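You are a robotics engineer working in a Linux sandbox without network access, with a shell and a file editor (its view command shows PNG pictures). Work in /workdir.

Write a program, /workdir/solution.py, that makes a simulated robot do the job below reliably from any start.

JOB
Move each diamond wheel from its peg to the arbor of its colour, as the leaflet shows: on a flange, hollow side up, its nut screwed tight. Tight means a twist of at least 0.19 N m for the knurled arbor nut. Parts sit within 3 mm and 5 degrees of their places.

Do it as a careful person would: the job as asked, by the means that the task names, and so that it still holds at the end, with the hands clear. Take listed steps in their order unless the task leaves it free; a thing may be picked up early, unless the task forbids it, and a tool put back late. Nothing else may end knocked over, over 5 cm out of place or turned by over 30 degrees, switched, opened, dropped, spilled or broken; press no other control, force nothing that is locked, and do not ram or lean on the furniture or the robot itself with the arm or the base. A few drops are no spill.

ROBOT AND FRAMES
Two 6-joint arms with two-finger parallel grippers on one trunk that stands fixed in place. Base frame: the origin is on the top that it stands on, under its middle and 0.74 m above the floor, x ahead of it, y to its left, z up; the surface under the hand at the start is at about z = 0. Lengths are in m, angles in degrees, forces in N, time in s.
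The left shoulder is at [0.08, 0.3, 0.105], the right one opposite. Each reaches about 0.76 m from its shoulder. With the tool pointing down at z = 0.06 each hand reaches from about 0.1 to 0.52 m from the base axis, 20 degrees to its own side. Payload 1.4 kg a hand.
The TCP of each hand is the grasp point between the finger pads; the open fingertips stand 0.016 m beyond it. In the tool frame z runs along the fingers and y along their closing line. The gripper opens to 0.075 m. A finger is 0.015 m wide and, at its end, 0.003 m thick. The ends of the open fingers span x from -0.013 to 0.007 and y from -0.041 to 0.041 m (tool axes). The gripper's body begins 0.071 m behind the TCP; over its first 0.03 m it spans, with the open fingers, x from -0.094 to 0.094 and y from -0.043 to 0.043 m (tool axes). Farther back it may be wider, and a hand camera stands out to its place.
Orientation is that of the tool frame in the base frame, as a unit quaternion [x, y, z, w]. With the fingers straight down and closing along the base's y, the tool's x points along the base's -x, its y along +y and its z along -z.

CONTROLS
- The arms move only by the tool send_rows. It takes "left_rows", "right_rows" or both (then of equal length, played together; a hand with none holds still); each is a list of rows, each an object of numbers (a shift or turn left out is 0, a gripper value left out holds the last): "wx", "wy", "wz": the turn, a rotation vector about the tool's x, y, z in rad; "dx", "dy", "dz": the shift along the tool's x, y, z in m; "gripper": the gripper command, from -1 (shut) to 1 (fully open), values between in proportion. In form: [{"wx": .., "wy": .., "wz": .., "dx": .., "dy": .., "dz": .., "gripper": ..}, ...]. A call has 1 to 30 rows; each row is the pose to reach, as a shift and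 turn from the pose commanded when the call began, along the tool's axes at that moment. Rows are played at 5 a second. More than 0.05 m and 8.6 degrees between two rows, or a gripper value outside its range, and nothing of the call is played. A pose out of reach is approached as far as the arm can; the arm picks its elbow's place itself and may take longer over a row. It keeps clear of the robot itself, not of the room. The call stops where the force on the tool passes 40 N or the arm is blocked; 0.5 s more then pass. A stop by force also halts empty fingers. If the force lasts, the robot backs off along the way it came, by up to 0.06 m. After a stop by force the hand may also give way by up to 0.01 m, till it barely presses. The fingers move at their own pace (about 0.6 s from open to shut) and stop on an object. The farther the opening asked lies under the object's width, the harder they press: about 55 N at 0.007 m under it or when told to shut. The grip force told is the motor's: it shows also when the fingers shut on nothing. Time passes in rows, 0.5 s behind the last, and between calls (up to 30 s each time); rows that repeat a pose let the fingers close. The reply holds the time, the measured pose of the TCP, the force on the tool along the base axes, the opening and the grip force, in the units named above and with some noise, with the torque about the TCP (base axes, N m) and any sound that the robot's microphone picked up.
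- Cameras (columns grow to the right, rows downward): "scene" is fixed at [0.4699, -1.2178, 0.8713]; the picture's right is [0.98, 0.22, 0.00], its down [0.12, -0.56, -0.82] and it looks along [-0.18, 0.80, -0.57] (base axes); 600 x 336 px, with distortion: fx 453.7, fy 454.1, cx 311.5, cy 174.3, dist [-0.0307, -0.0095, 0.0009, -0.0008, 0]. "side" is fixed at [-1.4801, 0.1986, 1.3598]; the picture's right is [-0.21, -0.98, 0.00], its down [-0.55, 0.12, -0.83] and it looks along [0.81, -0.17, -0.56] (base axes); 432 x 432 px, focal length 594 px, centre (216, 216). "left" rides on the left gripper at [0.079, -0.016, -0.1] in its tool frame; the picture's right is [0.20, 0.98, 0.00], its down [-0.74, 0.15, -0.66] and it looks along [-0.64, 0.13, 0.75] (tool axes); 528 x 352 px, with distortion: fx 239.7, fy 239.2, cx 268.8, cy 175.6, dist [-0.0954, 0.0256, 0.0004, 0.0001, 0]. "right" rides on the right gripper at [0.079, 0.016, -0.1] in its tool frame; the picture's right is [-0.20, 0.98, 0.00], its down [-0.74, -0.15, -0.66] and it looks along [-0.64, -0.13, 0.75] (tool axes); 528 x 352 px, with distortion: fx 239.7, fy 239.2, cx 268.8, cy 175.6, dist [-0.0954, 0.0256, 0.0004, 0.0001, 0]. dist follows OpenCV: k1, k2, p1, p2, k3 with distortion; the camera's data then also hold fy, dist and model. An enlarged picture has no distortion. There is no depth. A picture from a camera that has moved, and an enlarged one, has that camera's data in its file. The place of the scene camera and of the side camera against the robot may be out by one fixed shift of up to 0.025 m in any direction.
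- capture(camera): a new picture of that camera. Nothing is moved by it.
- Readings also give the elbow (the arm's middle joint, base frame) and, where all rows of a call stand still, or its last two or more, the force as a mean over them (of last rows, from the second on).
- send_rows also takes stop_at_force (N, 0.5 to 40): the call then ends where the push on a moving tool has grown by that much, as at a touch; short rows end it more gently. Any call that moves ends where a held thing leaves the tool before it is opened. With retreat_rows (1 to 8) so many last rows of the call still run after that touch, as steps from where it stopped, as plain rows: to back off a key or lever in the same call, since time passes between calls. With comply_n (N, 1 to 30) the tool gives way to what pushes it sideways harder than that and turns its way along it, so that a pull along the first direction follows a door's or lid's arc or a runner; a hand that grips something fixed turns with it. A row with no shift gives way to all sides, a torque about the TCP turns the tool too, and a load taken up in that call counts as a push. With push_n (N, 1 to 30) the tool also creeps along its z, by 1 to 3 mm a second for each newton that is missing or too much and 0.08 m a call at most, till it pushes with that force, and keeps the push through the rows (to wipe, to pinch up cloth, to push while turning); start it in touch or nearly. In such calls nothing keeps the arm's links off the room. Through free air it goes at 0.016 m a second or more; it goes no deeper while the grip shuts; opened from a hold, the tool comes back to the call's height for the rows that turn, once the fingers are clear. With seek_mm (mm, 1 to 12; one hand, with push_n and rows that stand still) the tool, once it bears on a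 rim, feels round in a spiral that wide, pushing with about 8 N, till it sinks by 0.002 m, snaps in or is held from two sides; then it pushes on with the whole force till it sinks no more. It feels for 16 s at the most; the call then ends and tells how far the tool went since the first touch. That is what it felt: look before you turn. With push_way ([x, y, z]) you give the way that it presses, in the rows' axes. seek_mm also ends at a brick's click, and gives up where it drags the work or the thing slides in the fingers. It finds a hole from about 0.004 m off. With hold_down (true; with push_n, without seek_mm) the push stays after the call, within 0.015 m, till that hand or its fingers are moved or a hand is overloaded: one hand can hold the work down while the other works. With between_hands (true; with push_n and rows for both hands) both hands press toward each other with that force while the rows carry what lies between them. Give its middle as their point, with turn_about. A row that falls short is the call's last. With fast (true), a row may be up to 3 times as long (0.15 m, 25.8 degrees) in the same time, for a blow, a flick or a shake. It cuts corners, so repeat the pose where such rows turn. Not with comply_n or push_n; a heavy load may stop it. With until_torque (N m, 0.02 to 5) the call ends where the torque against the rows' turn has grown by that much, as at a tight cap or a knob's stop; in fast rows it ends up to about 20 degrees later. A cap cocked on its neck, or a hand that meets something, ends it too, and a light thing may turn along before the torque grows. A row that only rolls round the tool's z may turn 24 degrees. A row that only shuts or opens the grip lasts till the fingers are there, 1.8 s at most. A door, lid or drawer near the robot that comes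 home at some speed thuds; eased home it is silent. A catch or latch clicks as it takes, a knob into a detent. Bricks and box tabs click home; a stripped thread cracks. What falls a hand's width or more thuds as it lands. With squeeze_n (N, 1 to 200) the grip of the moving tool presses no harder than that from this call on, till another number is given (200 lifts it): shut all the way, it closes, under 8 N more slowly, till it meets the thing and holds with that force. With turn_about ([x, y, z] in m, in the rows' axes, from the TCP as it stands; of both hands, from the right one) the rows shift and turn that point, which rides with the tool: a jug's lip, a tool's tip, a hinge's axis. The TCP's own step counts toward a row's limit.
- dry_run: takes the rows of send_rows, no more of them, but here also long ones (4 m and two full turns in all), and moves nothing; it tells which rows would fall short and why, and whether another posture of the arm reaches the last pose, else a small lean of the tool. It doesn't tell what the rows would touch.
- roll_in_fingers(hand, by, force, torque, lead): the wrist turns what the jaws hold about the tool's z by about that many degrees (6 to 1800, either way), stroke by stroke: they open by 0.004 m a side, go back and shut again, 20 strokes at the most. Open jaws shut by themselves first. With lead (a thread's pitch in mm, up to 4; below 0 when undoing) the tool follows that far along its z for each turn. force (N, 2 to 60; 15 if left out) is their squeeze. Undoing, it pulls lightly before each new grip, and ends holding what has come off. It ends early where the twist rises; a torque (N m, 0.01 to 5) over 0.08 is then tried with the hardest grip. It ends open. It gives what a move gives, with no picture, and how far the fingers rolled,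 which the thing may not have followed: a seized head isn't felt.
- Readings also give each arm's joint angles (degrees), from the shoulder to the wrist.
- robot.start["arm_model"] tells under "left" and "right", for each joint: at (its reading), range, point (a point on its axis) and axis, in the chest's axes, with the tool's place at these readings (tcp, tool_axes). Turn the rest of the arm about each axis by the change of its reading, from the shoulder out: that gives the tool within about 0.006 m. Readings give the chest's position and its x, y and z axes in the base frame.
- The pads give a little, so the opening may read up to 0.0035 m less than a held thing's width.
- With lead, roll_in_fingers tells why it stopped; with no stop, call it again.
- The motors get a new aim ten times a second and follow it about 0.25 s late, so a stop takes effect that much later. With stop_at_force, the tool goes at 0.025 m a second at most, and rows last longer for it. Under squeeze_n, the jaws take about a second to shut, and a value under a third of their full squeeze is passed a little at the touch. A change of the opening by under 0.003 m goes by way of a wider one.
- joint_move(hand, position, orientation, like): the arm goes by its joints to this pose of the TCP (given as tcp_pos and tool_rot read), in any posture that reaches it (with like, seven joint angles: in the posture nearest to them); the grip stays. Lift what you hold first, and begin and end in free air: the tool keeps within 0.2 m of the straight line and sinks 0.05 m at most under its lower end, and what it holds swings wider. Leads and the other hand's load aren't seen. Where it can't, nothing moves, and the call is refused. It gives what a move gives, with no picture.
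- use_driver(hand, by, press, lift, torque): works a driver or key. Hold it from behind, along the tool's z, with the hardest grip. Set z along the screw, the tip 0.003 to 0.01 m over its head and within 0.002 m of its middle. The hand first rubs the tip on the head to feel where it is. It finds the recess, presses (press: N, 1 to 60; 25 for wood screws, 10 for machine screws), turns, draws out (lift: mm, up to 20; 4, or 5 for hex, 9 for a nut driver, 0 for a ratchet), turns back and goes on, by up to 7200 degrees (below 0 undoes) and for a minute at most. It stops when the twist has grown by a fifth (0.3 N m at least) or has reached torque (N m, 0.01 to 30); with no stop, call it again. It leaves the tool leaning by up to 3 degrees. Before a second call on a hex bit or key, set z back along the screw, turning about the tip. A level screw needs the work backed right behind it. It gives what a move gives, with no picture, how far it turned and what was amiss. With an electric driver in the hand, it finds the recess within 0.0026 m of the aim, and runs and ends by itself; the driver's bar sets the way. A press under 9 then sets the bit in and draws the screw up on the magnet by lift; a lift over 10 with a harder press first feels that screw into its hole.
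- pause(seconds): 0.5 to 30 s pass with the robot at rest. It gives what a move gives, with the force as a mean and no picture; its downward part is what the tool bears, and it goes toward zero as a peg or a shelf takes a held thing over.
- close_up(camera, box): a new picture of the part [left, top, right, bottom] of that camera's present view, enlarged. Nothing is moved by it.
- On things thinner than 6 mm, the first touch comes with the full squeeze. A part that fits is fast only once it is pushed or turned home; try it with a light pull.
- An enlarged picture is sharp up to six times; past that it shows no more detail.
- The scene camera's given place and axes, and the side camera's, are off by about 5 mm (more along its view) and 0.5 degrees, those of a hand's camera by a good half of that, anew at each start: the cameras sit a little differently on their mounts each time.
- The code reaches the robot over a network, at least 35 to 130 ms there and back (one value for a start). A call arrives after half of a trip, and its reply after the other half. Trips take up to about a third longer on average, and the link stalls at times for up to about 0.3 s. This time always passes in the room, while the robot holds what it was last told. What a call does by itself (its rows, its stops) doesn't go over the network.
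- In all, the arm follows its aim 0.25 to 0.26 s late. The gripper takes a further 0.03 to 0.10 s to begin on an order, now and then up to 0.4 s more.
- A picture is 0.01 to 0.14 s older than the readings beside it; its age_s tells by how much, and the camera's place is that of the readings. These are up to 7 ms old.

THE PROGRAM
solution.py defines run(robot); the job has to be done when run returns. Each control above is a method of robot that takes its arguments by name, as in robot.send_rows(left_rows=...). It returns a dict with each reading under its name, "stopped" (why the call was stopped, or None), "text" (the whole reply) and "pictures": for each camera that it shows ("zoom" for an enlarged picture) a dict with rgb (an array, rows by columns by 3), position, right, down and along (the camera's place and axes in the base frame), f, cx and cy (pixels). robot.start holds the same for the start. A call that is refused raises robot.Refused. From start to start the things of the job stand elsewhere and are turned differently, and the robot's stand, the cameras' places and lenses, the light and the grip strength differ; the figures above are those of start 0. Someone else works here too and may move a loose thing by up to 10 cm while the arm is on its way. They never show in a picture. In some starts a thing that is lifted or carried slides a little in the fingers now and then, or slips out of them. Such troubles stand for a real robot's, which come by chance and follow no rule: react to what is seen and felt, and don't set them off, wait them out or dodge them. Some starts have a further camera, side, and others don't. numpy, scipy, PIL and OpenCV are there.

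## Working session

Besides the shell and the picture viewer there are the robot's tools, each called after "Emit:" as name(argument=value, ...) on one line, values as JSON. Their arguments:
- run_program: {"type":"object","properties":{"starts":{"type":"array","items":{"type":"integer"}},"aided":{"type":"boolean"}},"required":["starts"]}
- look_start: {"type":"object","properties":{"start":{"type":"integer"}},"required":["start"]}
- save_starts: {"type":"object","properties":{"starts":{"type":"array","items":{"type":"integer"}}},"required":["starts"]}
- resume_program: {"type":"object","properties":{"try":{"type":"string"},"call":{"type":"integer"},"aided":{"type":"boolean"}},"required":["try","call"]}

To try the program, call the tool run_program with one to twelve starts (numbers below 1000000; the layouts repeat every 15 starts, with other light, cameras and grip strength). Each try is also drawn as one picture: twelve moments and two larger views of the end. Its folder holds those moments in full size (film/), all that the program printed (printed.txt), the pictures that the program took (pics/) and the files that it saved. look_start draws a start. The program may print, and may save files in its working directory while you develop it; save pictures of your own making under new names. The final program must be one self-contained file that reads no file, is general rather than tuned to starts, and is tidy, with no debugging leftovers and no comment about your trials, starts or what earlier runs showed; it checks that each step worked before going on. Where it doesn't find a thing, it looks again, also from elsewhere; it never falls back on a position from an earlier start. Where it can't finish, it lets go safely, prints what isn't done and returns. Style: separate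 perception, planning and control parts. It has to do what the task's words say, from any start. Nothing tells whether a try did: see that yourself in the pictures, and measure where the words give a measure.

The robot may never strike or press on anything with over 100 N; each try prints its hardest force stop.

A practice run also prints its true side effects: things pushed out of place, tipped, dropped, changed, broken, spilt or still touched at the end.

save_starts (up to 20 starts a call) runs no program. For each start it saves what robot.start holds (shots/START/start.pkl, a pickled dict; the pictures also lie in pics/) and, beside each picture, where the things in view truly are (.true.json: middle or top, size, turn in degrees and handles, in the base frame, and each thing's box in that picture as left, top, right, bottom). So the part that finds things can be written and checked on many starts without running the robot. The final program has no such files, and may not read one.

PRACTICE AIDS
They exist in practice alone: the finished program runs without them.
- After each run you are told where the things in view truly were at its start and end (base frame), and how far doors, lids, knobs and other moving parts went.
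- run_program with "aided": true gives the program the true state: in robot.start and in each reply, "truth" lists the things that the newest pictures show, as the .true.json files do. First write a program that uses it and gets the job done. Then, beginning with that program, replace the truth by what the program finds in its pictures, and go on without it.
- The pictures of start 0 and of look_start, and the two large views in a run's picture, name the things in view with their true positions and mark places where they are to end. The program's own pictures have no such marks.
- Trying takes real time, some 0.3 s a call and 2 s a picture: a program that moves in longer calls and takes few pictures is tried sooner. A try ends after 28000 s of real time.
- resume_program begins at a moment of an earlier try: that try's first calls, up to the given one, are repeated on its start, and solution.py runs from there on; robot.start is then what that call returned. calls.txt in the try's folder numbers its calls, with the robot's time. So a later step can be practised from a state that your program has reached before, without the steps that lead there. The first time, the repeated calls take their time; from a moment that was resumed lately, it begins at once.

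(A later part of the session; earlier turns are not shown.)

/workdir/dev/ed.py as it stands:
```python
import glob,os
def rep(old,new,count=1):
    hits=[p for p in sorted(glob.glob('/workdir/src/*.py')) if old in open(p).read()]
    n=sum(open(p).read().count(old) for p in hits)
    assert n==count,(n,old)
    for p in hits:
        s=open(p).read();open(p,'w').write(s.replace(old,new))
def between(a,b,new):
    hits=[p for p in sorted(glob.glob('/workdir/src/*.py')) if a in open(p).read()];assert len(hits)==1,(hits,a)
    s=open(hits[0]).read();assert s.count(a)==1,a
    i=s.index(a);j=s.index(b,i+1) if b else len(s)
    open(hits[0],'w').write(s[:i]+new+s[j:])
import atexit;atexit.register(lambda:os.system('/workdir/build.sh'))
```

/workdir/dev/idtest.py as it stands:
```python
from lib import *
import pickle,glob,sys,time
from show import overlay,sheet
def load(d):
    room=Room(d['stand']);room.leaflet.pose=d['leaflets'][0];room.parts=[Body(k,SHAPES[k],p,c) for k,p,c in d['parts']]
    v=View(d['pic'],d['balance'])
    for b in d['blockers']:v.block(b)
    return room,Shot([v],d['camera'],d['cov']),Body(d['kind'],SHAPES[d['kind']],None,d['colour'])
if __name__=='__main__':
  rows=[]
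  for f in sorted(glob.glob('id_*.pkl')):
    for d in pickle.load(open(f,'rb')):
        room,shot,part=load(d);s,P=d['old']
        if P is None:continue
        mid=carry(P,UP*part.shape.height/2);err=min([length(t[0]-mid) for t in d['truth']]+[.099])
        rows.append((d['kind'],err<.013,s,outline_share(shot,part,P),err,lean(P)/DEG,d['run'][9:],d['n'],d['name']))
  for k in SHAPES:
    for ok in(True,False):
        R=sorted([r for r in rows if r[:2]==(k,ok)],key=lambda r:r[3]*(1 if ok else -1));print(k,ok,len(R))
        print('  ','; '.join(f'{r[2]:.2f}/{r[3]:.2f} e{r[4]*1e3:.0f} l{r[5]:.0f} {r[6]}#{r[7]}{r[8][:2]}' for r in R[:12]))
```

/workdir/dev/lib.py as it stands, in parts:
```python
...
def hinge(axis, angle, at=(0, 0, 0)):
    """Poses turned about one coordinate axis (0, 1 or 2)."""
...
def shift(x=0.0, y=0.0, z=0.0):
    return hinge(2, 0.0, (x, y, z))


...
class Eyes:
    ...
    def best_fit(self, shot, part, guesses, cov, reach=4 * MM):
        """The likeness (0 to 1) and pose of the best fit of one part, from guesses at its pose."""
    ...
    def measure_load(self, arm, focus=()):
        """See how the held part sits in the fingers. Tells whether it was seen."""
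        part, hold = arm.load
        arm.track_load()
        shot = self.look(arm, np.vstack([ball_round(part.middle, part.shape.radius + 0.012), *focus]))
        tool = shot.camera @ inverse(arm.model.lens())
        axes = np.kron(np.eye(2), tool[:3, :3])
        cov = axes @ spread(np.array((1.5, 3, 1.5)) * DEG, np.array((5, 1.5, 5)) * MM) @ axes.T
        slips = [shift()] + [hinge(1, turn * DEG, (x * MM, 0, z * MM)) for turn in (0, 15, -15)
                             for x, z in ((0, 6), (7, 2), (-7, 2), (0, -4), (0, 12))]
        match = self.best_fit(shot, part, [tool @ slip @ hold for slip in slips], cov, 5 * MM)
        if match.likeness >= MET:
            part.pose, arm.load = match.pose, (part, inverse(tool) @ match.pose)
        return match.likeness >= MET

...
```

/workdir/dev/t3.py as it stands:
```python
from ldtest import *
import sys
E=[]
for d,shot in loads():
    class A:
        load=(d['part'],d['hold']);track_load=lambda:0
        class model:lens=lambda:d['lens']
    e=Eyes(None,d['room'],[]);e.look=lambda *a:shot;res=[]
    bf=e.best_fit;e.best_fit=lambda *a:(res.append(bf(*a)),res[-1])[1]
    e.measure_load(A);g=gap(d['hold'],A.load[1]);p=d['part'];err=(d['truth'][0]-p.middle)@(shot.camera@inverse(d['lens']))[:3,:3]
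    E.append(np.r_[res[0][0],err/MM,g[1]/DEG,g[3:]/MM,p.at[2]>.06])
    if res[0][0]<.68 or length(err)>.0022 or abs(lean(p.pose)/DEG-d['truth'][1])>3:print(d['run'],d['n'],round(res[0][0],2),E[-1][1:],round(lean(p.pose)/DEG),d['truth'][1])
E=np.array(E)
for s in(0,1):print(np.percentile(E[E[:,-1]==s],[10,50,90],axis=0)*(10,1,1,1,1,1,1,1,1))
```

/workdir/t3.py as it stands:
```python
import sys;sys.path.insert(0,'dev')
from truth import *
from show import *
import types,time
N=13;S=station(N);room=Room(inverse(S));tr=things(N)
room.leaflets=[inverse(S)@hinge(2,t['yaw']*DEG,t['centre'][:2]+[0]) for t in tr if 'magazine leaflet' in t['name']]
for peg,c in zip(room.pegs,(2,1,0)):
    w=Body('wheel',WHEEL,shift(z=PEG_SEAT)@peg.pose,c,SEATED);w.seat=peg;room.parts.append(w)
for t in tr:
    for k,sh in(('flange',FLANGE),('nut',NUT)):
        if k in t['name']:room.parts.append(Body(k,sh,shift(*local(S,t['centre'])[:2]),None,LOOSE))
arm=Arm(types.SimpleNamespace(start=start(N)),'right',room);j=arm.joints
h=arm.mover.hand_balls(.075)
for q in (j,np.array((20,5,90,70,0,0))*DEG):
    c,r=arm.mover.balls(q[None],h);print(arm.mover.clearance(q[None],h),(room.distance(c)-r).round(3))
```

```bash
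cd /workdir && cat src/20_shapes.py src/35_search.py; cat dev/idtest2.py dev/ldtest.py
```

```text
# ----------------------------------------------------------------- perception: shapes

COLOURS = ("red", "green", "blue")
GREY, VIVID, OWN = 3, 4, -1          # picture channel of an edge: brightness, that and any colour, the thing's colour
NEAR, FAR, BOTH = 1, -1, 0           # the half of a circle, as the camera sees it
MORE, LESS, EITHER = 1, -1, 0        # the channel inside an edge against outside


def edge_rows(points, tangents, outwards, channel, sense):
    """Edge samples, one a row: point, tangent, outward direction, channel, sense."""
    columns = np.broadcast_arrays(points, tangents, outwards)
    return np.c_[np.hstack(columns), np.tile([channel, sense], (len(points), 1))]


def line_rows(a, b, outward, channel, sense, count):
    a, b = np.asarray(a, float), np.asarray(b, float)
    along = np.linspace(0.1, 0.9, count)[:, None]
    return edge_rows(a + along * (b - a), unit(b - a), outward, channel, sense)


def turned_rows(frame, rows):
    """Edge rows of a frame, given in the frame's parent."""
    vectors = (rows[:, :9].reshape(-1, 3) @ frame[:3, :3].T).reshape(-1, 9)
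    return np.c_[vectors[:, :3] + frame[:3, 3], vectors[:, 3:], rows[:, 9:]]


class Shape:
    """A solid turned about z, with the edges that it shows. Given in millimetres.

    tubes: (inner radius, outer radius, bottom, top) make up the solid;
    rings: (radius, height, half, channel, sense) are circular edges seen from above them;
    under: the same for those seen from below;
    walls: (radius, bottom, top, channel, sense) show as two outlines each;
    lines: ready edge rows of straight edges.
    """

    def __init__(self, tubes=(), rings=(), under=(), walls=(), lines=()):
        self.tubes = np.reshape(tubes, (-1, 4)) * MM
        self.rings, self.under, self.walls, self.lines = rings, under, walls, list(lines)
        self.radius = self.tubes[:, 1].max(initial=0)
        self.height = self.tubes[:, 3].max(initial=0)
        self.skin = np.reshape([circle(12) * radius * share + UP * z for _, radius, bottom, top in self.tubes
                                for share, z in ((1, bottom), (1, top), (0.55, bottom))], (-1, 3))

    def edges(self, eye):
        rows = list(self.lines)
        rings = [r for r in self.rings if eye[2] > r[1] * MM] + [r for r in self.under if eye[2] < r[1] * MM]
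        for radius, z, half, channel, sense in rings:
            out = circle(int(24 + 1.2 * radius))
            out = out[half * (out @ eye - radius * MM) >= 0]
            rows.append(edge_rows((out * radius + UP * z) * MM, np.cross(UP, out), out, channel, sense))
        for radius, bottom, top, channel, sense in self.walls:
            if length(eye[:2]) > 1.5 * radius * MM:
                for side in (1, -1):
                    angle = np.arctan2(eye[1], eye[0]) + side * np.arccos(radius * MM / length(eye[:2]))
                    out = np.array([np.cos(angle), np.sin(angle), 0])
                    ends = [(out * radius + UP * z) * MM for z in (bottom, top)]
                    rows.append(line_rows(*ends, out, channel, sense, int(2 + (top - bottom) / 4)))
        return np.vstack(rows)

    def hides(self, points, eye, grow=-0.6 * MM):
        """Which points lie behind the solid, grown by that much."""
        hidden = np.zeros(len(points), bool)
        ray = eye - points
        rise = np.where(abs(ray[:, 2]) < 1e-9, 1e-9, ray[:, 2])
        closest = -(points[:, :2] * ray[:, :2]).sum(1) / ((ray[:, :2] ** 2).sum(1) + 1e-12)
        for inner, outer, bottom, top in self.tubes:
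            ends = [np.clip((z - points[:, 2]) / rise, 0, 1) for z in (bottom - grow, top + grow)]
            first, last = np.minimum(*ends), np.maximum(*ends)
            radii = [length(points[:, :2] + ray[:, :2] * t[:, None])
                     for t in (first, last, np.clip(closest, first, last))]
            through_wall = (np.maximum(radii[0], radii[1]) > inner - grow) | (inner == 0)
            hidden |= (last > first) & (radii[2] < outer + grow) & through_wall
        return hidden

    def distance(self, points):
        radius, z = length(points[..., :2]), points[..., 2]
        best = np.full(radius.shape, np.inf)
        for inner, outer, bottom, top in self.tubes:
            across = np.maximum(radius - outer, inner - radius) if inner else radius - outer
            best = np.minimum(best, corner_distance(np.stack([across, np.maximum(z - top, bottom - z)], -1)))
        return best


def corner_distance(beyond):
    """Signed distance from a solid, given how far a point lies beyond its faces."""
    return length(np.maximum(beyond, 0)) + np.minimum(beyond.max(-1), 0)


def rectangle_rows(x, y, z, channel, sense, spacing):
    corners = np.array([(x[0], y[0], z), (x[1], y[0], z), (x[1], y[1], z), (x[0], y[1], z)]) * MM
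    return [line_rows(a, b, np.cross(unit(b - a), UP), channel, sense, 2 + int(length(b - a) / MM / spacing))
            for a, b in zip(corners, np.roll(corners, -1, 0))]


BENCH_LOW, BENCH_HIGH, WALL_Y = np.array([-0.54, -0.33]), np.array([0.5, 0.45]), 0.47
PITCH = 130 * MM                     # between neighbouring arbors, and pegs
PEG_ROW = 145 * MM
THREAD_TOP, THREAD_LEAD, STUD_TOP = 55 * MM, 1.5 * MM, 67 * MM
PEG_SEAT = 24 * MM

ARBOR = Shape(
    tubes=[(0, 36, 12, 15), (0, 17, 15, 28), (0, 10, 28, 66)],
    rings=[(36, 15, FAR, OWN, MORE), (36, 12.5, NEAR, OWN, MORE), (16.8, 27.7, FAR, OWN, LESS),
           (8.4, 66.9, BOTH, GREY, EITHER)],
    walls=[(9.9, 30, 64, GREY, EITHER)],
    lines=rectangle_rows((-35, 35), (-53.4, -38.8), 12, OWN, MORE, 6))
PEG = Shape(
    tubes=[(0, 20, 8, 24), (0, 9, 24, 39.5)],
    rings=[(8.2, 40, BOTH, GREY, EITHER)])
PLATES = Shape(lines=rectangle_rows((-200, 200), (-55, 55), 11.5, GREY, EITHER, 12))
FLANGE = Shape(
    tubes=[(11, 25, 0, 14)],
    rings=[(24.8, 13.8, FAR, GREY, EITHER), (24.5, 14, NEAR, GREY, EITHER), (11.25, 13.8, BOTH, GREY, EITHER),
           (25, 0.3, NEAR, GREY, EITHER), (11, 0.3, FAR, GREY, EITHER)],
    walls=[(25, 1, 13, GREY, EITHER)])
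WHEEL = Shape(
    tubes=[(11, 37.5, 0, 8), (30.5, 37.5, 8, 28)],
    rings=[(37.3, 27.8, FAR, GREY, EITHER), (37.3, 26, NEAR, OWN, LESS), (37.3, 0.2, NEAR, OWN, MORE),
           (30.5, 28, NEAR, OWN, MORE), (30.5, 26, FAR, OWN, MORE), (11, 8, NEAR, OWN, LESS)],
    under=[(37.3, 0.2, FAR, OWN, MORE), (37.3, 26, NEAR, OWN, MORE), (11, 0, BOTH, GREY, EITHER)],
    walls=[(37.3, 1, 25, OWN, MORE)])
NUT = Shape(
    tubes=[(0, 17, 0, 4), (0, 14, 4, 26), (0, 19, 26, 44)],
    rings=[(18.8, 43.4, FAR, VIVID, EITHER), (18, 43.9, NEAR, GREY, LESS), (18.7, 43.2, NEAR, GREY, MORE),
           (18.9, 26.7, NEAR, VIVID, EITHER), (16.9, 0.3, NEAR, VIVID, LESS), (16.9, 3.4, FAR, VIVID, LESS)],
    under=[(19, 43.5, NEAR, VIVID, LESS), (19, 26.5, FAR, VIVID, LESS), (16.8, 0.2, FAR, VIVID, EITHER),
           (16.9, 3.4, NEAR, VIVID, EITHER), (11, 0, BOTH, GREY, EITHER)],
    walls=[(19, 27, 42, VIVID, LESS), (14, 5, 25, VIVID, LESS)])
SHAPES = {"flange": FLANGE, "wheel": WHEEL, "nut": NUT}                   # in the leaflet's order
SEATS = {"flange": 28 * MM, "wheel": 42 * MM, "nut": 50 * MM}             # their heights on an arbor
LEAFLET_SIZE = np.array([210, 98, 268]) * MM        # half width, half depth, height
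LEAFLET_FACE = hinge(0, 60 * DEG, (0, -96 * MM, 6 * MM))
LEAFLET = Shape(lines=[turned_rows(LEAFLET_FACE, rows)
                       for rows in rectangle_rows((-210, 210), (0, 303), 0, GREY, MORE, 12)])


def finger_shape(opening):
    """The outlines of both fingertips in the tool's frame."""
    tip, tip_outer, knee = (6.2, 0, 15.3), (6.2, 2.8, 15.3), (8.5, 6.3, -14.3)
    heel, spine = (-5.2, 0, 14.8), (-21, -0.4, -6)
    outline = [(tip, tip_outer, (1, 0, 1), 10), (tip_outer, knee, (0, 1, 0), 14),
               (tip, heel, (0, -1, 0), 6), (heel, spine, (0, -1, 0), 10)]
    rows = []
    for side, (a, b, out, count) in itertools.product((1, -1), outline):
        mirror, offset = np.array([1, side, 1]), np.array([0, side * opening / 2, 0])
        rows.append(line_rows(mirror * a * MM + offset, mirror * b * MM + offset, mirror * out, GREY, LESS, count))
    return Shape(lines=rows)


def gripper_hulls(opening):
    """Convex pieces that cover what the hand camera sees of its own gripper."""
    def slab(front, back, thickness, z):
        return list(itertools.product((front, back), (-1, thickness), [z]))
    knee = slab(9.5, -29, 7.5, -14)
    pieces = [slab(7, -6, 4, 16.5) + knee, knee + slab(10, -70, 28, -66)]
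    body = [itertools.product((-94, -14), (-half, half), (-110, front)) for half, front in ((52, -52), (95, -75))]
    return [np.array(piece) * (1, side, 1) * MM + (0, side * opening / 2, 0)
            for piece in pieces for side in (1, -1)] + [np.array(list(box)) * MM for box in body]


class Body:
    """A thing in the room: where it is believed to be and how surely (None: fixed)."""

    def __init__(self, kind, shape, frame, colour=None, cov=None):
        self.kind, self.shape, self.pose, self.colour, self.cov = kind, shape, frame, colour, cov
        self.held = self.tight = False
        self.seat = None             # the peg or arbor that it is on

    @property
    def at(self):
        return self.pose[:3, 3]

    @property
    def middle(self):
        return carry(self.pose, UP * self.shape.height / 2)

    def __str__(self):
        return self.kind if self.colour is None else f"{COLOURS[self.colour]} {self.kind}"


# ----------------------------------------------------------------- perception: search

Shot = namedtuple("Shot", "views camera cov")


def camera_pose(picture):
    axes = np.array([picture["right"], picture["down"], picture["along"]], float).T
    return pose(Rotation.from_matrix(axes).as_rotvec(), picture["position"])


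def level_grid(low, high, z, step):
    x, y = np.meshgrid(np.arange(low[0], high[0], step), np.arange(low[1], high[1], step))
    return np.dstack([x, y, np.full(x.shape, z)])


def peaks_of(score, least, apart, most):
    """Rows and columns of the highest local maxima."""
    score = score.astype(np.float32)
    cells = np.argwhere((score > least) & (score >= cv2.dilate(score, np.ones((apart, apart), np.uint8))))
    return [tuple(cell) for cell in cells[np.argsort(-score[tuple(cells.T)])][:most]]


def find_plate(views, cameras):
    """The plate's rough pose in the robot's frame, from the pattern of six patches of paint."""
    step, low = 5 * MM, np.array([-0.5, -0.95])
    sites = np.array([(i * PITCH, y, 0) for y in (0, PEG_ROW) for i in (-1, 0, 1)])
    turned = sites @ np.swapaxes(hinge(2, np.arange(0, 360, 1.5) * DEG)[:, :3, :3], 1, 2)
    maps, guesses = [], []
    for view, camera in zip(views, cameras):
        levels = []
        for z in (15 * MM, 38 * MM):
            grid = level_grid(low, (1.0, 0.95), z, step)
            seen = local(camera, grid)
            paint = sample(view.painted(), view.project(seen)) * view.shows(seen)[..., None]
            levels.append(cv2.GaussianBlur(paint.astype(np.float32), (0, 0), 4.5))
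        maps.append(levels)
        for cell in peaks_of(levels[0].max(2), 0.12, 15, 12):
            guesses.extend(grid[cell] + turned - turned[:, k:k + 1] for k in range(6))
    if not guesses:
        return None
    guesses = np.vstack(guesses)[..., :2]
    origin, back = guesses[:, 1], unit(guesses[:, 4] - guesses[:, 1])
    score = np.zeros(len(guesses))
    for row in range(2):
        paint = sum(np.sqrt(sample(levels[row], (guesses[:, 3 * row:3 * row + 3] - low) / step)) for levels in maps)
        score += np.max([paint[:, range(3), order].sum(1) for order in itertools.permutations(range(3))], 0)
    score *= ((origin * back).sum(1) > -PEG_ROW / 2) & (length(origin) < 0.8)
    best = np.argmax(score)
    return hinge(2, np.arctan2(-back[best, 0], back[best, 1]), (*origin[best], 0)) if score[best] > 1.2 else None


def paint_samples(body):
    """Points where a body's paint shows (+1) and where it does not (-1)."""
    if body.kind == "arbor":
        rings = [(22, 15, 1), (31, 15, 1), (42, 12, -1), (5, 67, -0.5)]
    else:
        rings = [(20, 8, 1), (30, 18, 1), (38, 5, 1), (38, 21, 1), (34, 28, -1), (44, 28, -0.5)]
    points = np.vstack([(circle(16) * radius + UP * z) * MM for radius, z, _ in rings])
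    return carry(body.pose, points), np.repeat([sign for *_, sign in rings], 16)


def align_by_paint(view, camera, cov, bodies):
    """The likely camera pose under which the painted things cover their paint best."""
    painted = [body for body in bodies if body.colour is not None and not body.held]
    points, signs = (np.concatenate(a) for a in zip(*map(paint_samples, painted)))
    colours = np.concatenate([np.full(len(paint_samples(body)[1]), body.colour) for body in painted])
    for body in bodies:
        seen = ~body.shape.hides(local(body.pose, points), local(body.pose, camera[:3, 3]))
        points, signs, colours = points[seen], signs[seen], colours[seen]
    paint, root = view.painted(), np.linalg.cholesky(cov)
    random, mean, scatter = np.random.default_rng(0), np.zeros(6), np.eye(6) * 1.5
    for blur in np.geomspace(5, 0.7, 12):
        tries = random.multivariate_normal(mean, scatter, 400)
        cameras = nudge(camera, tries @ root.T)
        pixels = view.project((points - cameras[:, None, :3, 3]) @ cameras[:, :3, :3])
        values = sample(cv2.GaussianBlur(paint, (0, 0), blur), pixels)[:, np.arange(len(points)), colours]
        best = tries[np.argsort(0.3 * (tries ** 2).sum(1) - values @ signs)[:40]]
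        mean, scatter = best.mean(0), 1.4 * np.cov(best.T)
    return nudge(camera, root @ mean)


def colour_order(shots, y, z):
    """The colours along a row of three painted rings."""
    votes = np.zeros((3, 3))
    for shot, i in itertools.product(shots, range(3)):
        seen = local(shot.camera, circle(24) * 0.025 + ((i - 1) * PITCH, y, z))
        view = shot.views[0]
        votes[i] += view.shows(seen) @ sample(view.painted(), view.project(seen))
    return max(itertools.permutations(range(3)), key=lambda order: votes[range(3), order].sum())


def find_leaflet(shots, near, span):
    """The leaflet's pose, within a span (x, y, turn) of another, from the bright margin round its page."""
    steps = np.array((4 * MM, 4 * MM, DEG))
    places = np.array(list(itertools.product(*(range(-n, n + 1) for n in (span / steps).astype(int)))))
    frames = near @ hinge(2, places[:, 2] * DEG, places * steps * (1, 1, 0))
    rows, score = LEAFLET.edges(None)[::2], -0.2 * np.sqrt(length(places))
    for shot in shots:
        view, relative = shot.views[0], inverse(shot.camera) @ frames
        grey = np.log(view.channels[..., GREY] + 5)
        sides = [(rows[:, :3] + s * rows[:, 6:9]) @ np.swapaxes(relative[:, :3, :3], 1, 2) + relative[:, None, :3, 3]
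                 for s in (-4 * MM, 4 * MM)]
        inner, outer = (sample(grey, view.project(side)) for side in sides)
        score += (np.clip(inner - outer, -0.1, 0.25) * view.shows(sides[1], 8) * (inner > np.median(grey))).sum(1)
    return frames[np.argmax(score)] if score.max() > 2 else None


def ring_response(grey, radius):
    """How well the edges round each cell line up with a circle of that radius in cells."""
    slope = cv2.Sobel(grey, cv2.CV_32F, 1, 0) + 1j * cv2.Sobel(grey, cv2.CV_32F, 0, 1)
    field = slope ** 2 / (abs(slope) ** 2 + 14.0 ** 2)
    y, x = np.mgrid[-int(radius) - 3:int(radius) + 4, -int(radius) - 3:int(radius) + 4]
    ring = np.exp(-(np.hypot(x, y) - radius) ** 2)
    kernel = ring * np.exp(2j * np.arctan2(y, x)) / ring.sum()
    return sum(cv2.filter2D(part(field).astype(np.float32), -1, part(kernel)) for part in (np.real, np.imag))


def likely_spots(shot, part):
    """Points on the bench where the middle of such a part may be showing, likeliest first."""
    step, view, eye = 2 * MM, shot.views[-1], shot.camera[:3, 3]
    height = part.shape.height if part.kind == "flange" else part.shape.height / 2
    grid = level_grid(BENCH_LOW, BENCH_HIGH, height, step)
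    seen = local(shot.camera, grid)
    behind = (eye + (grid - eye) * eye[2] / (eye[2] - height))[..., :2]
    shown = view.shows(seen, 2) & (length(seen) < 2.8 * eye[2]) & ((behind > BENCH_LOW) & (behind < BENCH_HIGH)).all(-1)
    grey = sample(view.channels[..., GREY].copy(), np.clip(view.project(seen), 0, view.size - 1))

    def mean(values, cells):
        total, count = (cv2.blur(np.float32(a), (cells, cells)) for a in (values * shown, shown))
        return total / (count + 0.02)

    if part.kind == "flange":
        score = 0.55 * ring_response(grey, 24.7 * MM / step) + 0.45 * ring_response(grey, 11 * MM / step)
    elif part.kind == "nut":
        dark = np.clip(1 - mean(grey, 15) / (mean(grey, 61) + 1), 0, 1)
        score = dark - mean(sample(view.painted(), view.project(seen)).max(2), 15) / 2
    else:
        score = mean(sample(view.painted(), view.project(seen))[..., part.colour], 33)
    whole = cv2.blur(np.float32(shown), (31, 31)) > 0.93
    return [grid[cell] + UP * (part.shape.height / 2 - height) for cell in peaks_of(score * whole, 0.2, 17, 30)]


def resting_turns(part):
    """The turns, other than upright, in which a fallen part may come to rest."""
    tilts = {"flange": (12, 28), "wheel": (8, 19, 32, 48, 68, 90, 165, 180), "nut": (20, 68, 87, 106, 180)}
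    return [hinge(2, heading) @ hinge(0, tilt * DEG) for tilt in tilts[part.kind]
            for heading in np.linspace(0, 2 * np.pi, 1 + int(19 * np.sin(tilt * DEG) ** 0.6), endpoint=False)]


def edge_rises(shot, rows, slides, half):
    """How clearly each edge shows (-1 to 1, zero out of view) when shifted by each of some slides."""
    view, across = shot.views[-1], half * edge_normals(shot.camera[:3, 3], rows)
    sides = [local(shot.camera, rows[:, :3] + slides + side * across) for side in (-1, 1)]
    inner, outer = (sample(view.channels, view.project(side))[:, range(len(rows)), rows[:, 9].astype(int)]
                    for side in sides)
    rise = np.where(rows[:, 10] == EITHER, abs(inner - outer), (inner - outer) * rows[:, 10])
    return np.tanh(rise / 15) * view.shows(sides[0]) * view.shows(sides[1])


def side_weights(shot, rows):
    """Weights for edge rows, adding up to one, under which each side of a thing counts alike."""
    across = edge_normals(shot.camera[:3, 3], rows) @ shot.camera[:3, :2]
    sides = np.round(np.arctan2(*across.T) / (45 * DEG)).astype(int) % 8
    weights = 1 / (np.bincount(sides)[sides] + 4)
    return weights / weights.sum()


def outline_rows(part, frame, eye):
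    """The edge rows that part a thing from what is behind it. A nut is the darker of the two."""
    rows, _ = visible_edges(eye, [part], [frame], [0])
    behind = rows[:, :3] + 1.5 * MM * edge_normals(eye, rows) + 0.1 * unit(rows[:, :3] - eye)
    rows = rows[~part.shape.hides(local(frame, behind), local(frame, eye))]
    if part.kind == "nut":
        rows[:, 10] = LESS
    return rows


def outline_share(shot, part, frame, others):
    """How much of a part's outline shows, each side counting alike; a third may be hidden."""
    eye = shot.camera[:3, 3]
    rows = outline_rows(part, frame, eye)
    normals = edge_normals(eye, rows)
    rises = edge_rises(shot, rows, np.linspace(-MM, MM, 3)[:, None, None] * normals, 1.3 * MM).max(0)
    weights = side_weights(shot, rows)
    shown = shot.views[-1].shows(local(shot.camera, rows[:, :3]))
    for body in others:
        shown &= ~body.shape.hides(local(body.pose, rows[:, :3]), local(body.pose, eye))
    return max(weights @ (rises * shown), 0) / max(weights @ shown, 2 / 3)


def brightness(shot, points):
    """How bright the brighter of some points show, against the picture as a whole."""
    view = shot.views[-1]
    grey = sample(view.channels, view.project(local(shot.camera, points)))[:, GREY]
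    return np.percentile(grey, 80) / (np.median(view.channels[..., GREY]) + 1)


def slide_match(shot, part, frames, span):
    """Slide each pose over the level to where the part's edges show most; best first."""
    slides = level_grid((-span, -span), (span + MM, span + MM), 0, 2.5 * MM).reshape(-1, 1, 3)
    eye, found = shot.camera[:3, 3], []
    for frame in frames:
        rows = outline_rows(part, frame, eye) if part.kind == "nut" else visible_edges(eye, [part], [frame], [0])[0]
        score = edge_rises(shot, rows, slides, 1.8 * MM) @ side_weights(shot, rows)
        found.append((score.max(), shift(*slides[score.argmax(), 0]) @ frame))
    return [frame for _, frame in sorted(found, key=lambda match: -match[0])]
from idtest import *
from multiprocessing import Pool
def one(f):
    rows=[]
    for d in pickle.load(open(f,'rb')):
        room,shot,part=load(d);part.pose=shift();s,P=Eyes(None,room,[]).identify(shot,part,d['spot'])
        mid=carry(P,UP*part.shape.height/2);err,tl=min([(length(t[0]-mid),t[1]) for t in d['truth']]+[(.099,0)])
        o=outline_share(shot,part,P,room.bodies());v=shot.views[0]
        g=sample(v.channels,v.project(local(shot.camera,carry(P,part.shape.skin*(.75,.75,.9)+UP*.002))))[:,3]
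        rows.append((d['kind'],err<.013,s,s*s/max(o,1e-3),o,np.percentile(g,80)/np.median(v.channels[...,3]),err,lean(P)/DEG-tl,d['run'][9:],d['n'],d['name']))
    return rows
rows=sum(Pool(2).map(one,sorted(glob.glob('id_*.pkl'))[::-1],1),[])
for k in SHAPES:
    for ok in(True,False):
        R=sorted([r for r in rows if r[:2]==(k,ok)],key=lambda r:r[2]*(1 if ok else -1));print(k,ok,len(R),np.percentile([r[5] for r in R],[0,50,100]),np.percentile([r[6] for r in R],[50,90,100]),np.percentile([abs(r[7]) for r in R],[50,90,100]))
        print('  ','; '.join(f'{r[2]:.2f}={r[3]:.2f}/{r[4]:.2f} d{r[5]:.2f} e{r[6]*1e3:.0f} l{r[7]:.0f} {r[8]}#{r[9]}{r[10][:2]}' for r in R[:9]))
from lib import *
import lib,pickle
from show import overlay,sheet
np.set_printoptions(suppress=True,linewidth=200,precision=1)
def loads():
    for d in pickle.load(open('loads.pkl','rb')):
        a=View(d['pics'][0]);b=View(d['pics'][1],a.balance)
        for v in(a,b):
            for k in d['blockers']:v.block(k)
        for p in d['room'].parts:p.shape=SHAPES[p.kind]
        yield d,Shot([a,b],d['camera'],d['cov'])
if __name__=='__main__':
    ims=[]
    for d,shot in loads():
        if (d['run'],d['n']) in(('016_start4',257),('016_start7',392),('016_start4',252),('016_start9',437)):
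            p=d['part'];p.pose=shift(*(d['truth'][0]-p.middle))@p.pose;v=shot.views[1];c=v.project(local(shot.camera,p.middle));s=v.focal[0]/length(p.middle-shot.camera[:3,3])*.036
            im=overlay(v,shot.camera,[p],scale=4,gamma=.5);im=cv2.getRectSubPix(im,(int(8*s),int(8*s)),tuple(c*4));ims.append(cv2.resize(im,(600,600),interpolation=cv2.INTER_AREA))
    sheet(ims,2,'../v/a.png')
```

```bash
cd /workdir/dev && cat > e1.py <<'EOF'
from ed import *
rep('''        slips = [shift()] + [hinge(1, turn * DEG, (x * MM, 0, z * MM)) for turn in (0, 15, -15)
                             for x, z in ((0, 6), (7, 2), (-7, 2), (0, -4), (0, 12))]
        match = self.best_fit(shot, part, [tool @ slip @ hold for slip in slips], cov, 5 * MM)
''','''        match = self.best_fit(shot, part, [tool @ hold], cov, 5 * MM)
        if match.likeness < PLAIN:
            slips = [hinge(1, turn * DEG, (x * MM, 0, z * MM)) for turn in (0, 15, -15)
                     for x, z in ((0, 6), (7, 2), (-7, 2), (0, -4), (0, 12))]
            slipped = self.best_fit(shot, part, [tool @ slip @ hold for slip in slips], cov, 5 * MM)
            match = slipped if slipped.likeness > match.likeness + 0.12 else match
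''')
EOF
python e1.py && time python t3.py; time python idtest2.py
```

```text
016_start11 317 0.73 [-0.6  0.5  2.8  0.6  1.3 -0.7 -1.3  1. ] 1 1
016_start11 320 0.64 [-0.6 -1.   1.6  0.1  0.6  0.2 -0.5  1. ] 1 1
016_start11 344 0.55 [-1.  -0.7  2.4  0.6  0.9  0.2 -0.6  1. ] 4 4
016_start11 354 0.87 [ 0.5  1.1  1.9  0.4  0.7  0.1 -0.4  0. ] 0 1
016_start12 342 0.63 [-0.8  0.2  1.  -1.2 -0.4  0.2  0.5  1. ] 1 0
016_start12 345 0.66 [ 0.1  0.4  0.5 -1.3 -0.6 -0.2  0.7  1. ] 1 2
016_start14 403 0.67 [ 0.5  0.4  0.1 -2.8 -2.8 -1.   4.8  1. ] 3 2
016_start14 406 0.67 [-0.2  1.2  0.1 -2.7 -2.5 -0.9  4.6  1. ] 1 0
016_start2 282 0.66 [ 0.   0.1  0.5 -1.7 -3.2 -0.6 -0.3  1. ] 1 1
016_start4 249 0.67 [ 0.6 -0.3  1.4 -0.   0.3 -0.   0.4  1. ] 1 1
016_start4 252 0.62 [ 0.4 -0.8  0.6 -0.5  0.   0.3  0.7  1. ] 2 2
016_start4 257 0.83 [-0.6  0.4  2.1 -0.2  0.2  0.4  0.5  0. ] 2 2
016_start5 400 0.69 [-1.1  0.3  2.4  1.2  1.9 -0.3 -3.   1. ] 2 2
016_start5 404 0.56 [-1.  -0.2  1.9  1.1  1.5  0.1 -2.6  1. ] 15 15
016_start5 408 0.43 [ 0.3 -0.8 -1.   0.   0.   0.   0.   1. ] 29 29
016_start6 262 0.67 [ 0.1 -0.2  0.7  0.  -1.5 -0.6  0.3  1. ] 1 0
016_start6 265 0.68 [-0.  -0.3  1.1 -1.1 -1.8 -0.5  0.4  1. ] 2 2
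016_start7 392 0.96 [-2.   1.3  3.6  0.4  1.5 -0.1 -0.6  0. ] 1 2
016_start8 307 0.79 [ 2.7 -0.1 -1.9 -3.2 -5.2 -1.1  2.4  1. ] 2 1
016_start8 378 0.85 [-0.4  1.4  2.2 -1.1  1.7  0.1 -0.9  0. ] 1 2
016_start8 404 0.66 [ 0.1  0.1  0.9 -1.5 -1.  -0.4  1.1  1. ] 1 2
016_start9 355 0.66 [-0.9  0.   1.3 -0.9  0.   0.4 -0.   1. ] 1 0
016_start9 358 0.68 [-0.7  0.4  0.5 -0.9 -0.2  0.4  0.3  1. ] 1 1
[[ 7.8 -1.5 -0.8  0.8 -1.7 -1.1 -0.4 -1.3  0. ]
 [ 8.6 -0.3  0.4  1.5 -0.7  0.7 -0.  -0.2  0. ]
 [ 9.1  0.5  1.4  2.2  0.4  1.5  0.1  0.5  0. ]]
[[ 6.6 -0.9 -0.6  0.1 -1.9 -2.8 -0.9 -1.2  1. ]
 [ 7.5 -0.1  0.   0.6 -1.2 -1.  -0.2  0.5  1. ]
 [ 8.6  0.4  0.4  1.5  0.1  0.6  0.2  1.8  1. ]]
flange True 23 [0.9462 1.42   1.9074] [0.0014 0.0023 0.0029] [0. 0. 0.]
   0.64=0.52/0.79 d1.42 e2 l0 11#9sc; 0.64=0.58/0.71 d1.04 e2 l0 12#7sc; 0.66=0.62/0.71 d1.01 e1 l0 9#9sc; 0.72=0.66/0.79 d0.95 e2 l0 9#8sc; 0.75=0.66/0.86 d1.23 e3 l0 3#7sc; 0.76=0.63/0.92 d1.28 e2 l0 11#8sc; 0.76=0.68/0.85 d1.54 e1 l0 9#7sc; 0.77=0.68/0.87 d1.28 e3 l0 3#8sc; 0.79=0.74/0.84 d1.22 e1 l0 4#9sc
flange False 23 [0.6185 1.0167 1.6225] [0.099 0.099 0.099] [ 0.      0.     33.0896]
   0.57=0.37/0.87 d0.80 e99 l0 12#23sc; 0.57=0.40/0.81 d0.81 e90 l33 12#34si; 0.57=0.37/0.88 d0.85 e99 l0 12#28sc; 0.56=0.41/0.76 d0.69 e99 l0 3#19sc; 0.49=0.35/0.69 d1.03 e99 l0 12#29sc; 0.46=0.32/0.66 d1.02 e99 l0 3#23sc; 0.45=0.28/0.72 d1.03 e99 l0 12#24sc; 0.40=0.34/0.47 d0.78 e99 l0 3#20sc; 0.39=0.23/0.63 d1.31 e99 l0 12#18sc
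wheel True 35 [0.3862 0.4664 0.821 ] [0.0018 0.0045 0.0064] [0.1704 0.7031 6.    ]
   0.61=0.57/0.66 d0.56 e6 l-6 9#301le; 0.76=0.67/0.85 d0.44 e1 l0 9#274sc; 0.76=0.68/0.86 d0.43 e1 l0 9#381sc; 0.77=0.68/0.86 d0.40 e2 l-0 9#282si; 0.77=0.69/0.86 d0.39 e1 l0 9#286si; 0.78=0.70/0.86 d0.44 e1 l-0 9#278sc; 0.78=0.69/0.89 d0.47 e2 l-0 9#212sc; 0.78=0.73/0.84 d0.44 e4 l-0 9#276sc; 0.78=0.66/0.93 d0.55 e3 l-0 9#292le
wheel False 10 [0.9147 1.0917 1.353 ] [0.099 0.099 0.099] [ 0.     46.3449 46.5344]
   0.46=0.42/0.51 d1.27 e97 l45 9#335si; 0.45=0.41/0.49 d1.30 e98 l47 9#340si; 0.44=0.39/0.49 d1.29 e98 l46 9#338si; 0.34=0.25/0.46 d1.03 e99 l0 9#256si; 0.33=0.24/0.45 d1.06 e99 l0 9#195si; 0.32=0.22/0.46 d0.99 e99 l0 9#363si; 0.31=0.22/0.44 d1.01 e99 l0 9#220si; 0.31=0.21/0.45 d1.13 e99 l0 9#283si; 0.31=0.20/0.48 d0.91 e99 l0 9#314si
nut True 32 [0.2631 0.3575 0.6462] [0.001  0.0018 0.0033] [0.     0.     0.6641]
   0.52=0.47/0.58 d0.39 e1 l0 9#18sc; 0.53=0.48/0.57 d0.40 e1 l0 9#23sc; 0.54=0.50/0.57 d0.38 e1 l0 9#22sc; 0.70=0.64/0.77 d0.65 e1 l0 9#17sc; 0.72=0.64/0.80 d0.64 e1 l0 9#3sc; 0.72=0.66/0.79 d0.64 e1 l0 9#21sc; 0.73=0.63/0.85 d0.36 e3 l-1 9#465le; 0.77=0.66/0.90 d0.56 e1 l0 12#4sc; 0.81=0.66/1.00 d0.39 e2 l0 7#264ri
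nut False 97 [0.248  0.7841 2.2651] [0.099 0.099 0.099] [ 66.7567 102.8873 115.7503]
   0.64=0.54/0.76 d1.05 e99 l66 7#5sc; 0.62=0.58/0.67 d1.08 e99 l67 9#65le; 0.58=0.50/0.67 d0.33 e99 l75 11#38si; 0.58=0.46/0.73 d1.03 e99 l66 9#60le; 0.54=0.49/0.60 d0.84 e99 l60 7#3sc; 0.54=0.41/0.72 d1.47 e99 l98 9#51le; 0.54=0.39/0.73 d0.28 e99 l106 9#36si; 0.53=0.38/0.74 d0.78 e99 l84 9#59le; 0.53=0.53/0.53 d1.13 e99 l67 1#3sc
real	0m36.367s
user	0m36.045s
sys	0m0.364s

real	3m47.621s
user	5m54.547s
sys	0m9.022s
```

```bash
cd /workdir && ls runs | tail -15; cat lg; W=210 ./lg 016_start2 205 232
```

```text
016_start10
016_start11
016_start12
016_start14
016_start2
016_start4
016_start5
016_start6
016_start7
016_start8
016_start9
017_start11
017_start12
017_start17
017_start2
#!/bin/bash
# lg RUN FROM TO [exclude-regex]
awk -v a=$2 -v b=$3 '{n=substr($2,2)+0} n>=a && n<=b' /workdir/runs/$1/log.txt | grep -Ev "${4:-XXXX}" | cut -c7-${W:-190}
#206 t285  look r True [-0.23 -0.04 -0.08] [-0.7 0.9 1.2] 0.2s
#206 t285 MEASURE blue wheel True 0.76 [130.1 0.2 42.2] moved [0.1 0.2 0.2] lean 0.02 seat blue arbor true-seen [ 0. 0.6 -0.2] tilt 0 yaw -76.0
#206 t285 STEP wheel
#206 t285 PLAN red wheel [130. 145. 24.] -> red arbor ('right', (0.59), (0.0), (24.0), ([13., 48., 45., 80., 1., 63.]), ([ 0., 0., 42.])) 0.9s
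#206 t285 == take
#207 t288  jaws 24.0 23.9
#207 t288  route 3 [13. 48. 45. 80. 1. 63.] 0.2s
#209 t292  mv r [ 9.2 24.6 -32.2 10.6 -0.8 60.6] err [ 0.1 -0.3 -1. -4.1 -0.8 -0.1] [ 7.6 19. 6.7] F [4.4, 2.4, 0.2] tw -0.03 w 23.9
#211 t292  look r True [ 0.04 -0.38 -0.25] [-1.9 -1.8 -3. ] 0.2s
#211 t292 MEASURE red wheel True 0.85 [130.7 145.8 24.2] moved [0.7 0.8 0.2] lean 0.01 seat peg true-seen [-0.6 -0.8 -0.2] tilt 0 yaw -45.0
#212 t295  mv r [0. 0. 0. 3. 1.2 0. ] err [-0. -0.2 -0.2 -3.1 -0.4 -0.1] [ 6.2 11.8 2.4] F [-4.9, -1.2, -3.9] tw 0.05 w 23.9
#213 t297  mv r [0. 0. 0. 3. 0. 0.] err [ 0. -0.2 0.3 -3.2 -0. 0. ] [ 6.5 10.7 0.5] F [-3.8, -0.7, -3.2] tw 0.0 w 23.9
#214 t299  mv r [0. 0. 0. 3. 0. 0.] err [ 0.1 0.1 0.7 -2.8 0.1 0. ] [ 4.4 8. -3.9] F [-2.7, -0.5, -4.4] tw 0.02 w 23.9
#215 t302  mv r [0. 0. 0. 3. 0. 0.] err [-0. 0.2 0.1 -2.8 0.1 -0. ] [ 6.1 9.4 -1.8] F [4.1, 1.3, -0.2] tw 0.02 w 23.9
#216 t304  mv r [0. 0. 0. 3. 0. 0.] err [-0. -0.2 0.3 -3.3 -0.1 -0. ] [ 6.5 11. 0.2] F [-9.5, -2.6, -5.3] tw 0.0 w 23.9
#217 t307  mv r [0. 0. 0. 3. 0. 0.] err [-0. 0.4 0.1 -2.4 0. 0. ] [ 5.4 8.1 -3.7] F [0.7, -0.6, -1.9] tw -0.02 w 23.9
#218 t309  mv r [0. 0. 0. 2.7 0. 0. ] err [ 0.1 -0.1 0.6 -2.8 0. 0.1] [ 4.8 8.7 -2.1] F [-6.9, -2.8, -4.9] tw 0.01 w 23.9
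#219 t311  mv r [0. 0. 0. 2.4 0. 0. ] err [ 0. -0. 0.5 -2.4 -0. 0. ] [ 4.3 7.4 -2.1] F [-2.4, -0.8, -2.9] tw -0.02 w 23.9
#219 t311  trim None [ 3.1 8.2 -6.5]
#220 t314  mv r [-0.3 0.8 4. -1.6 -0.2 -0.1] err [-0. 0.2 -0.3 0.3 -0.2 -0.1] [-0.5 0.1 0.3] F [6.7, 1.1, 0.5] tw -0.0 w 23.9
#221 t316  mv r [0. 0.4 0. 0. 0. 0. ] err [ 0.1 -0.4 0.2 -0.1 0. -0. ] [-0.6 0.5 2.1] F [4.7, 0.8, 0.5] tw -0.01 w 23.9
#222 t318  mv r [0. 0.2 0. 0. 0.4 0. ] err [-0. -0.2 0.2 0.1 -0.2 0.1] [-0.7 -0.7 0.7] F [2.1, 0.1, 0.0] tw -0.0 w 23.9
#223 t320  mv r [ 0. 0. 0. -0.4 0. 0. ] err [ 0.1 0. 0.2 -0.2 0. 0.1] [-0.4 0.7 -1. ] F [9.4, 2.3, 2.3] tw -0.03 w 23.9
#223 t320  trim None [-0.5 0.9 -0.4]
#224 t322  jaws 0.0 8.3
#225 t323 PRINT Setback: the right arm was stopped: stopped in row 5 (right hand): the force on the tool passed its limit at 40 N (the readings are from after the stop); the commanded pose is now the meas
#225 t323 STEP
#227 t327  mv r [ 0. -8.1 0. 0. 0. 0. ] err [ 0.1 0.6 -0.2 0.6 0.3 0.9] [-1. -0.6 -3.9] F [4.6, 1.0, 0.4] tw 0.07 w 8.1
#227 t327 == put
#227 t327  route 3 [78. 26. 85. 62. 0. 0.] 0.7s
#230 t336  mv r [ 64.8 -16.8 37.5 -14.1 -1.1 -57.7] err [ 0.1 0.1 0.5 -0.3 0.3 0. ] [ 0.9 -0.7 -2.5] F [-0.7, 0.5, -2.4] tw -0.05 w 8.1
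#232 t336  look r True [ 0.08 0.07 -0.13] [1. 0.9 0.6] 0.1s
#232 t336 LOAD red wheel True 0.86 [-294.8 -20.8 34.7] slip [-1.05 7.44 0.1 ] [ 2.1 -1. 0.1] lean 7.59 true-seen [ 1.3 0. -0.5] tilt 9 yaw 79.0
#232 t336 == lower
```

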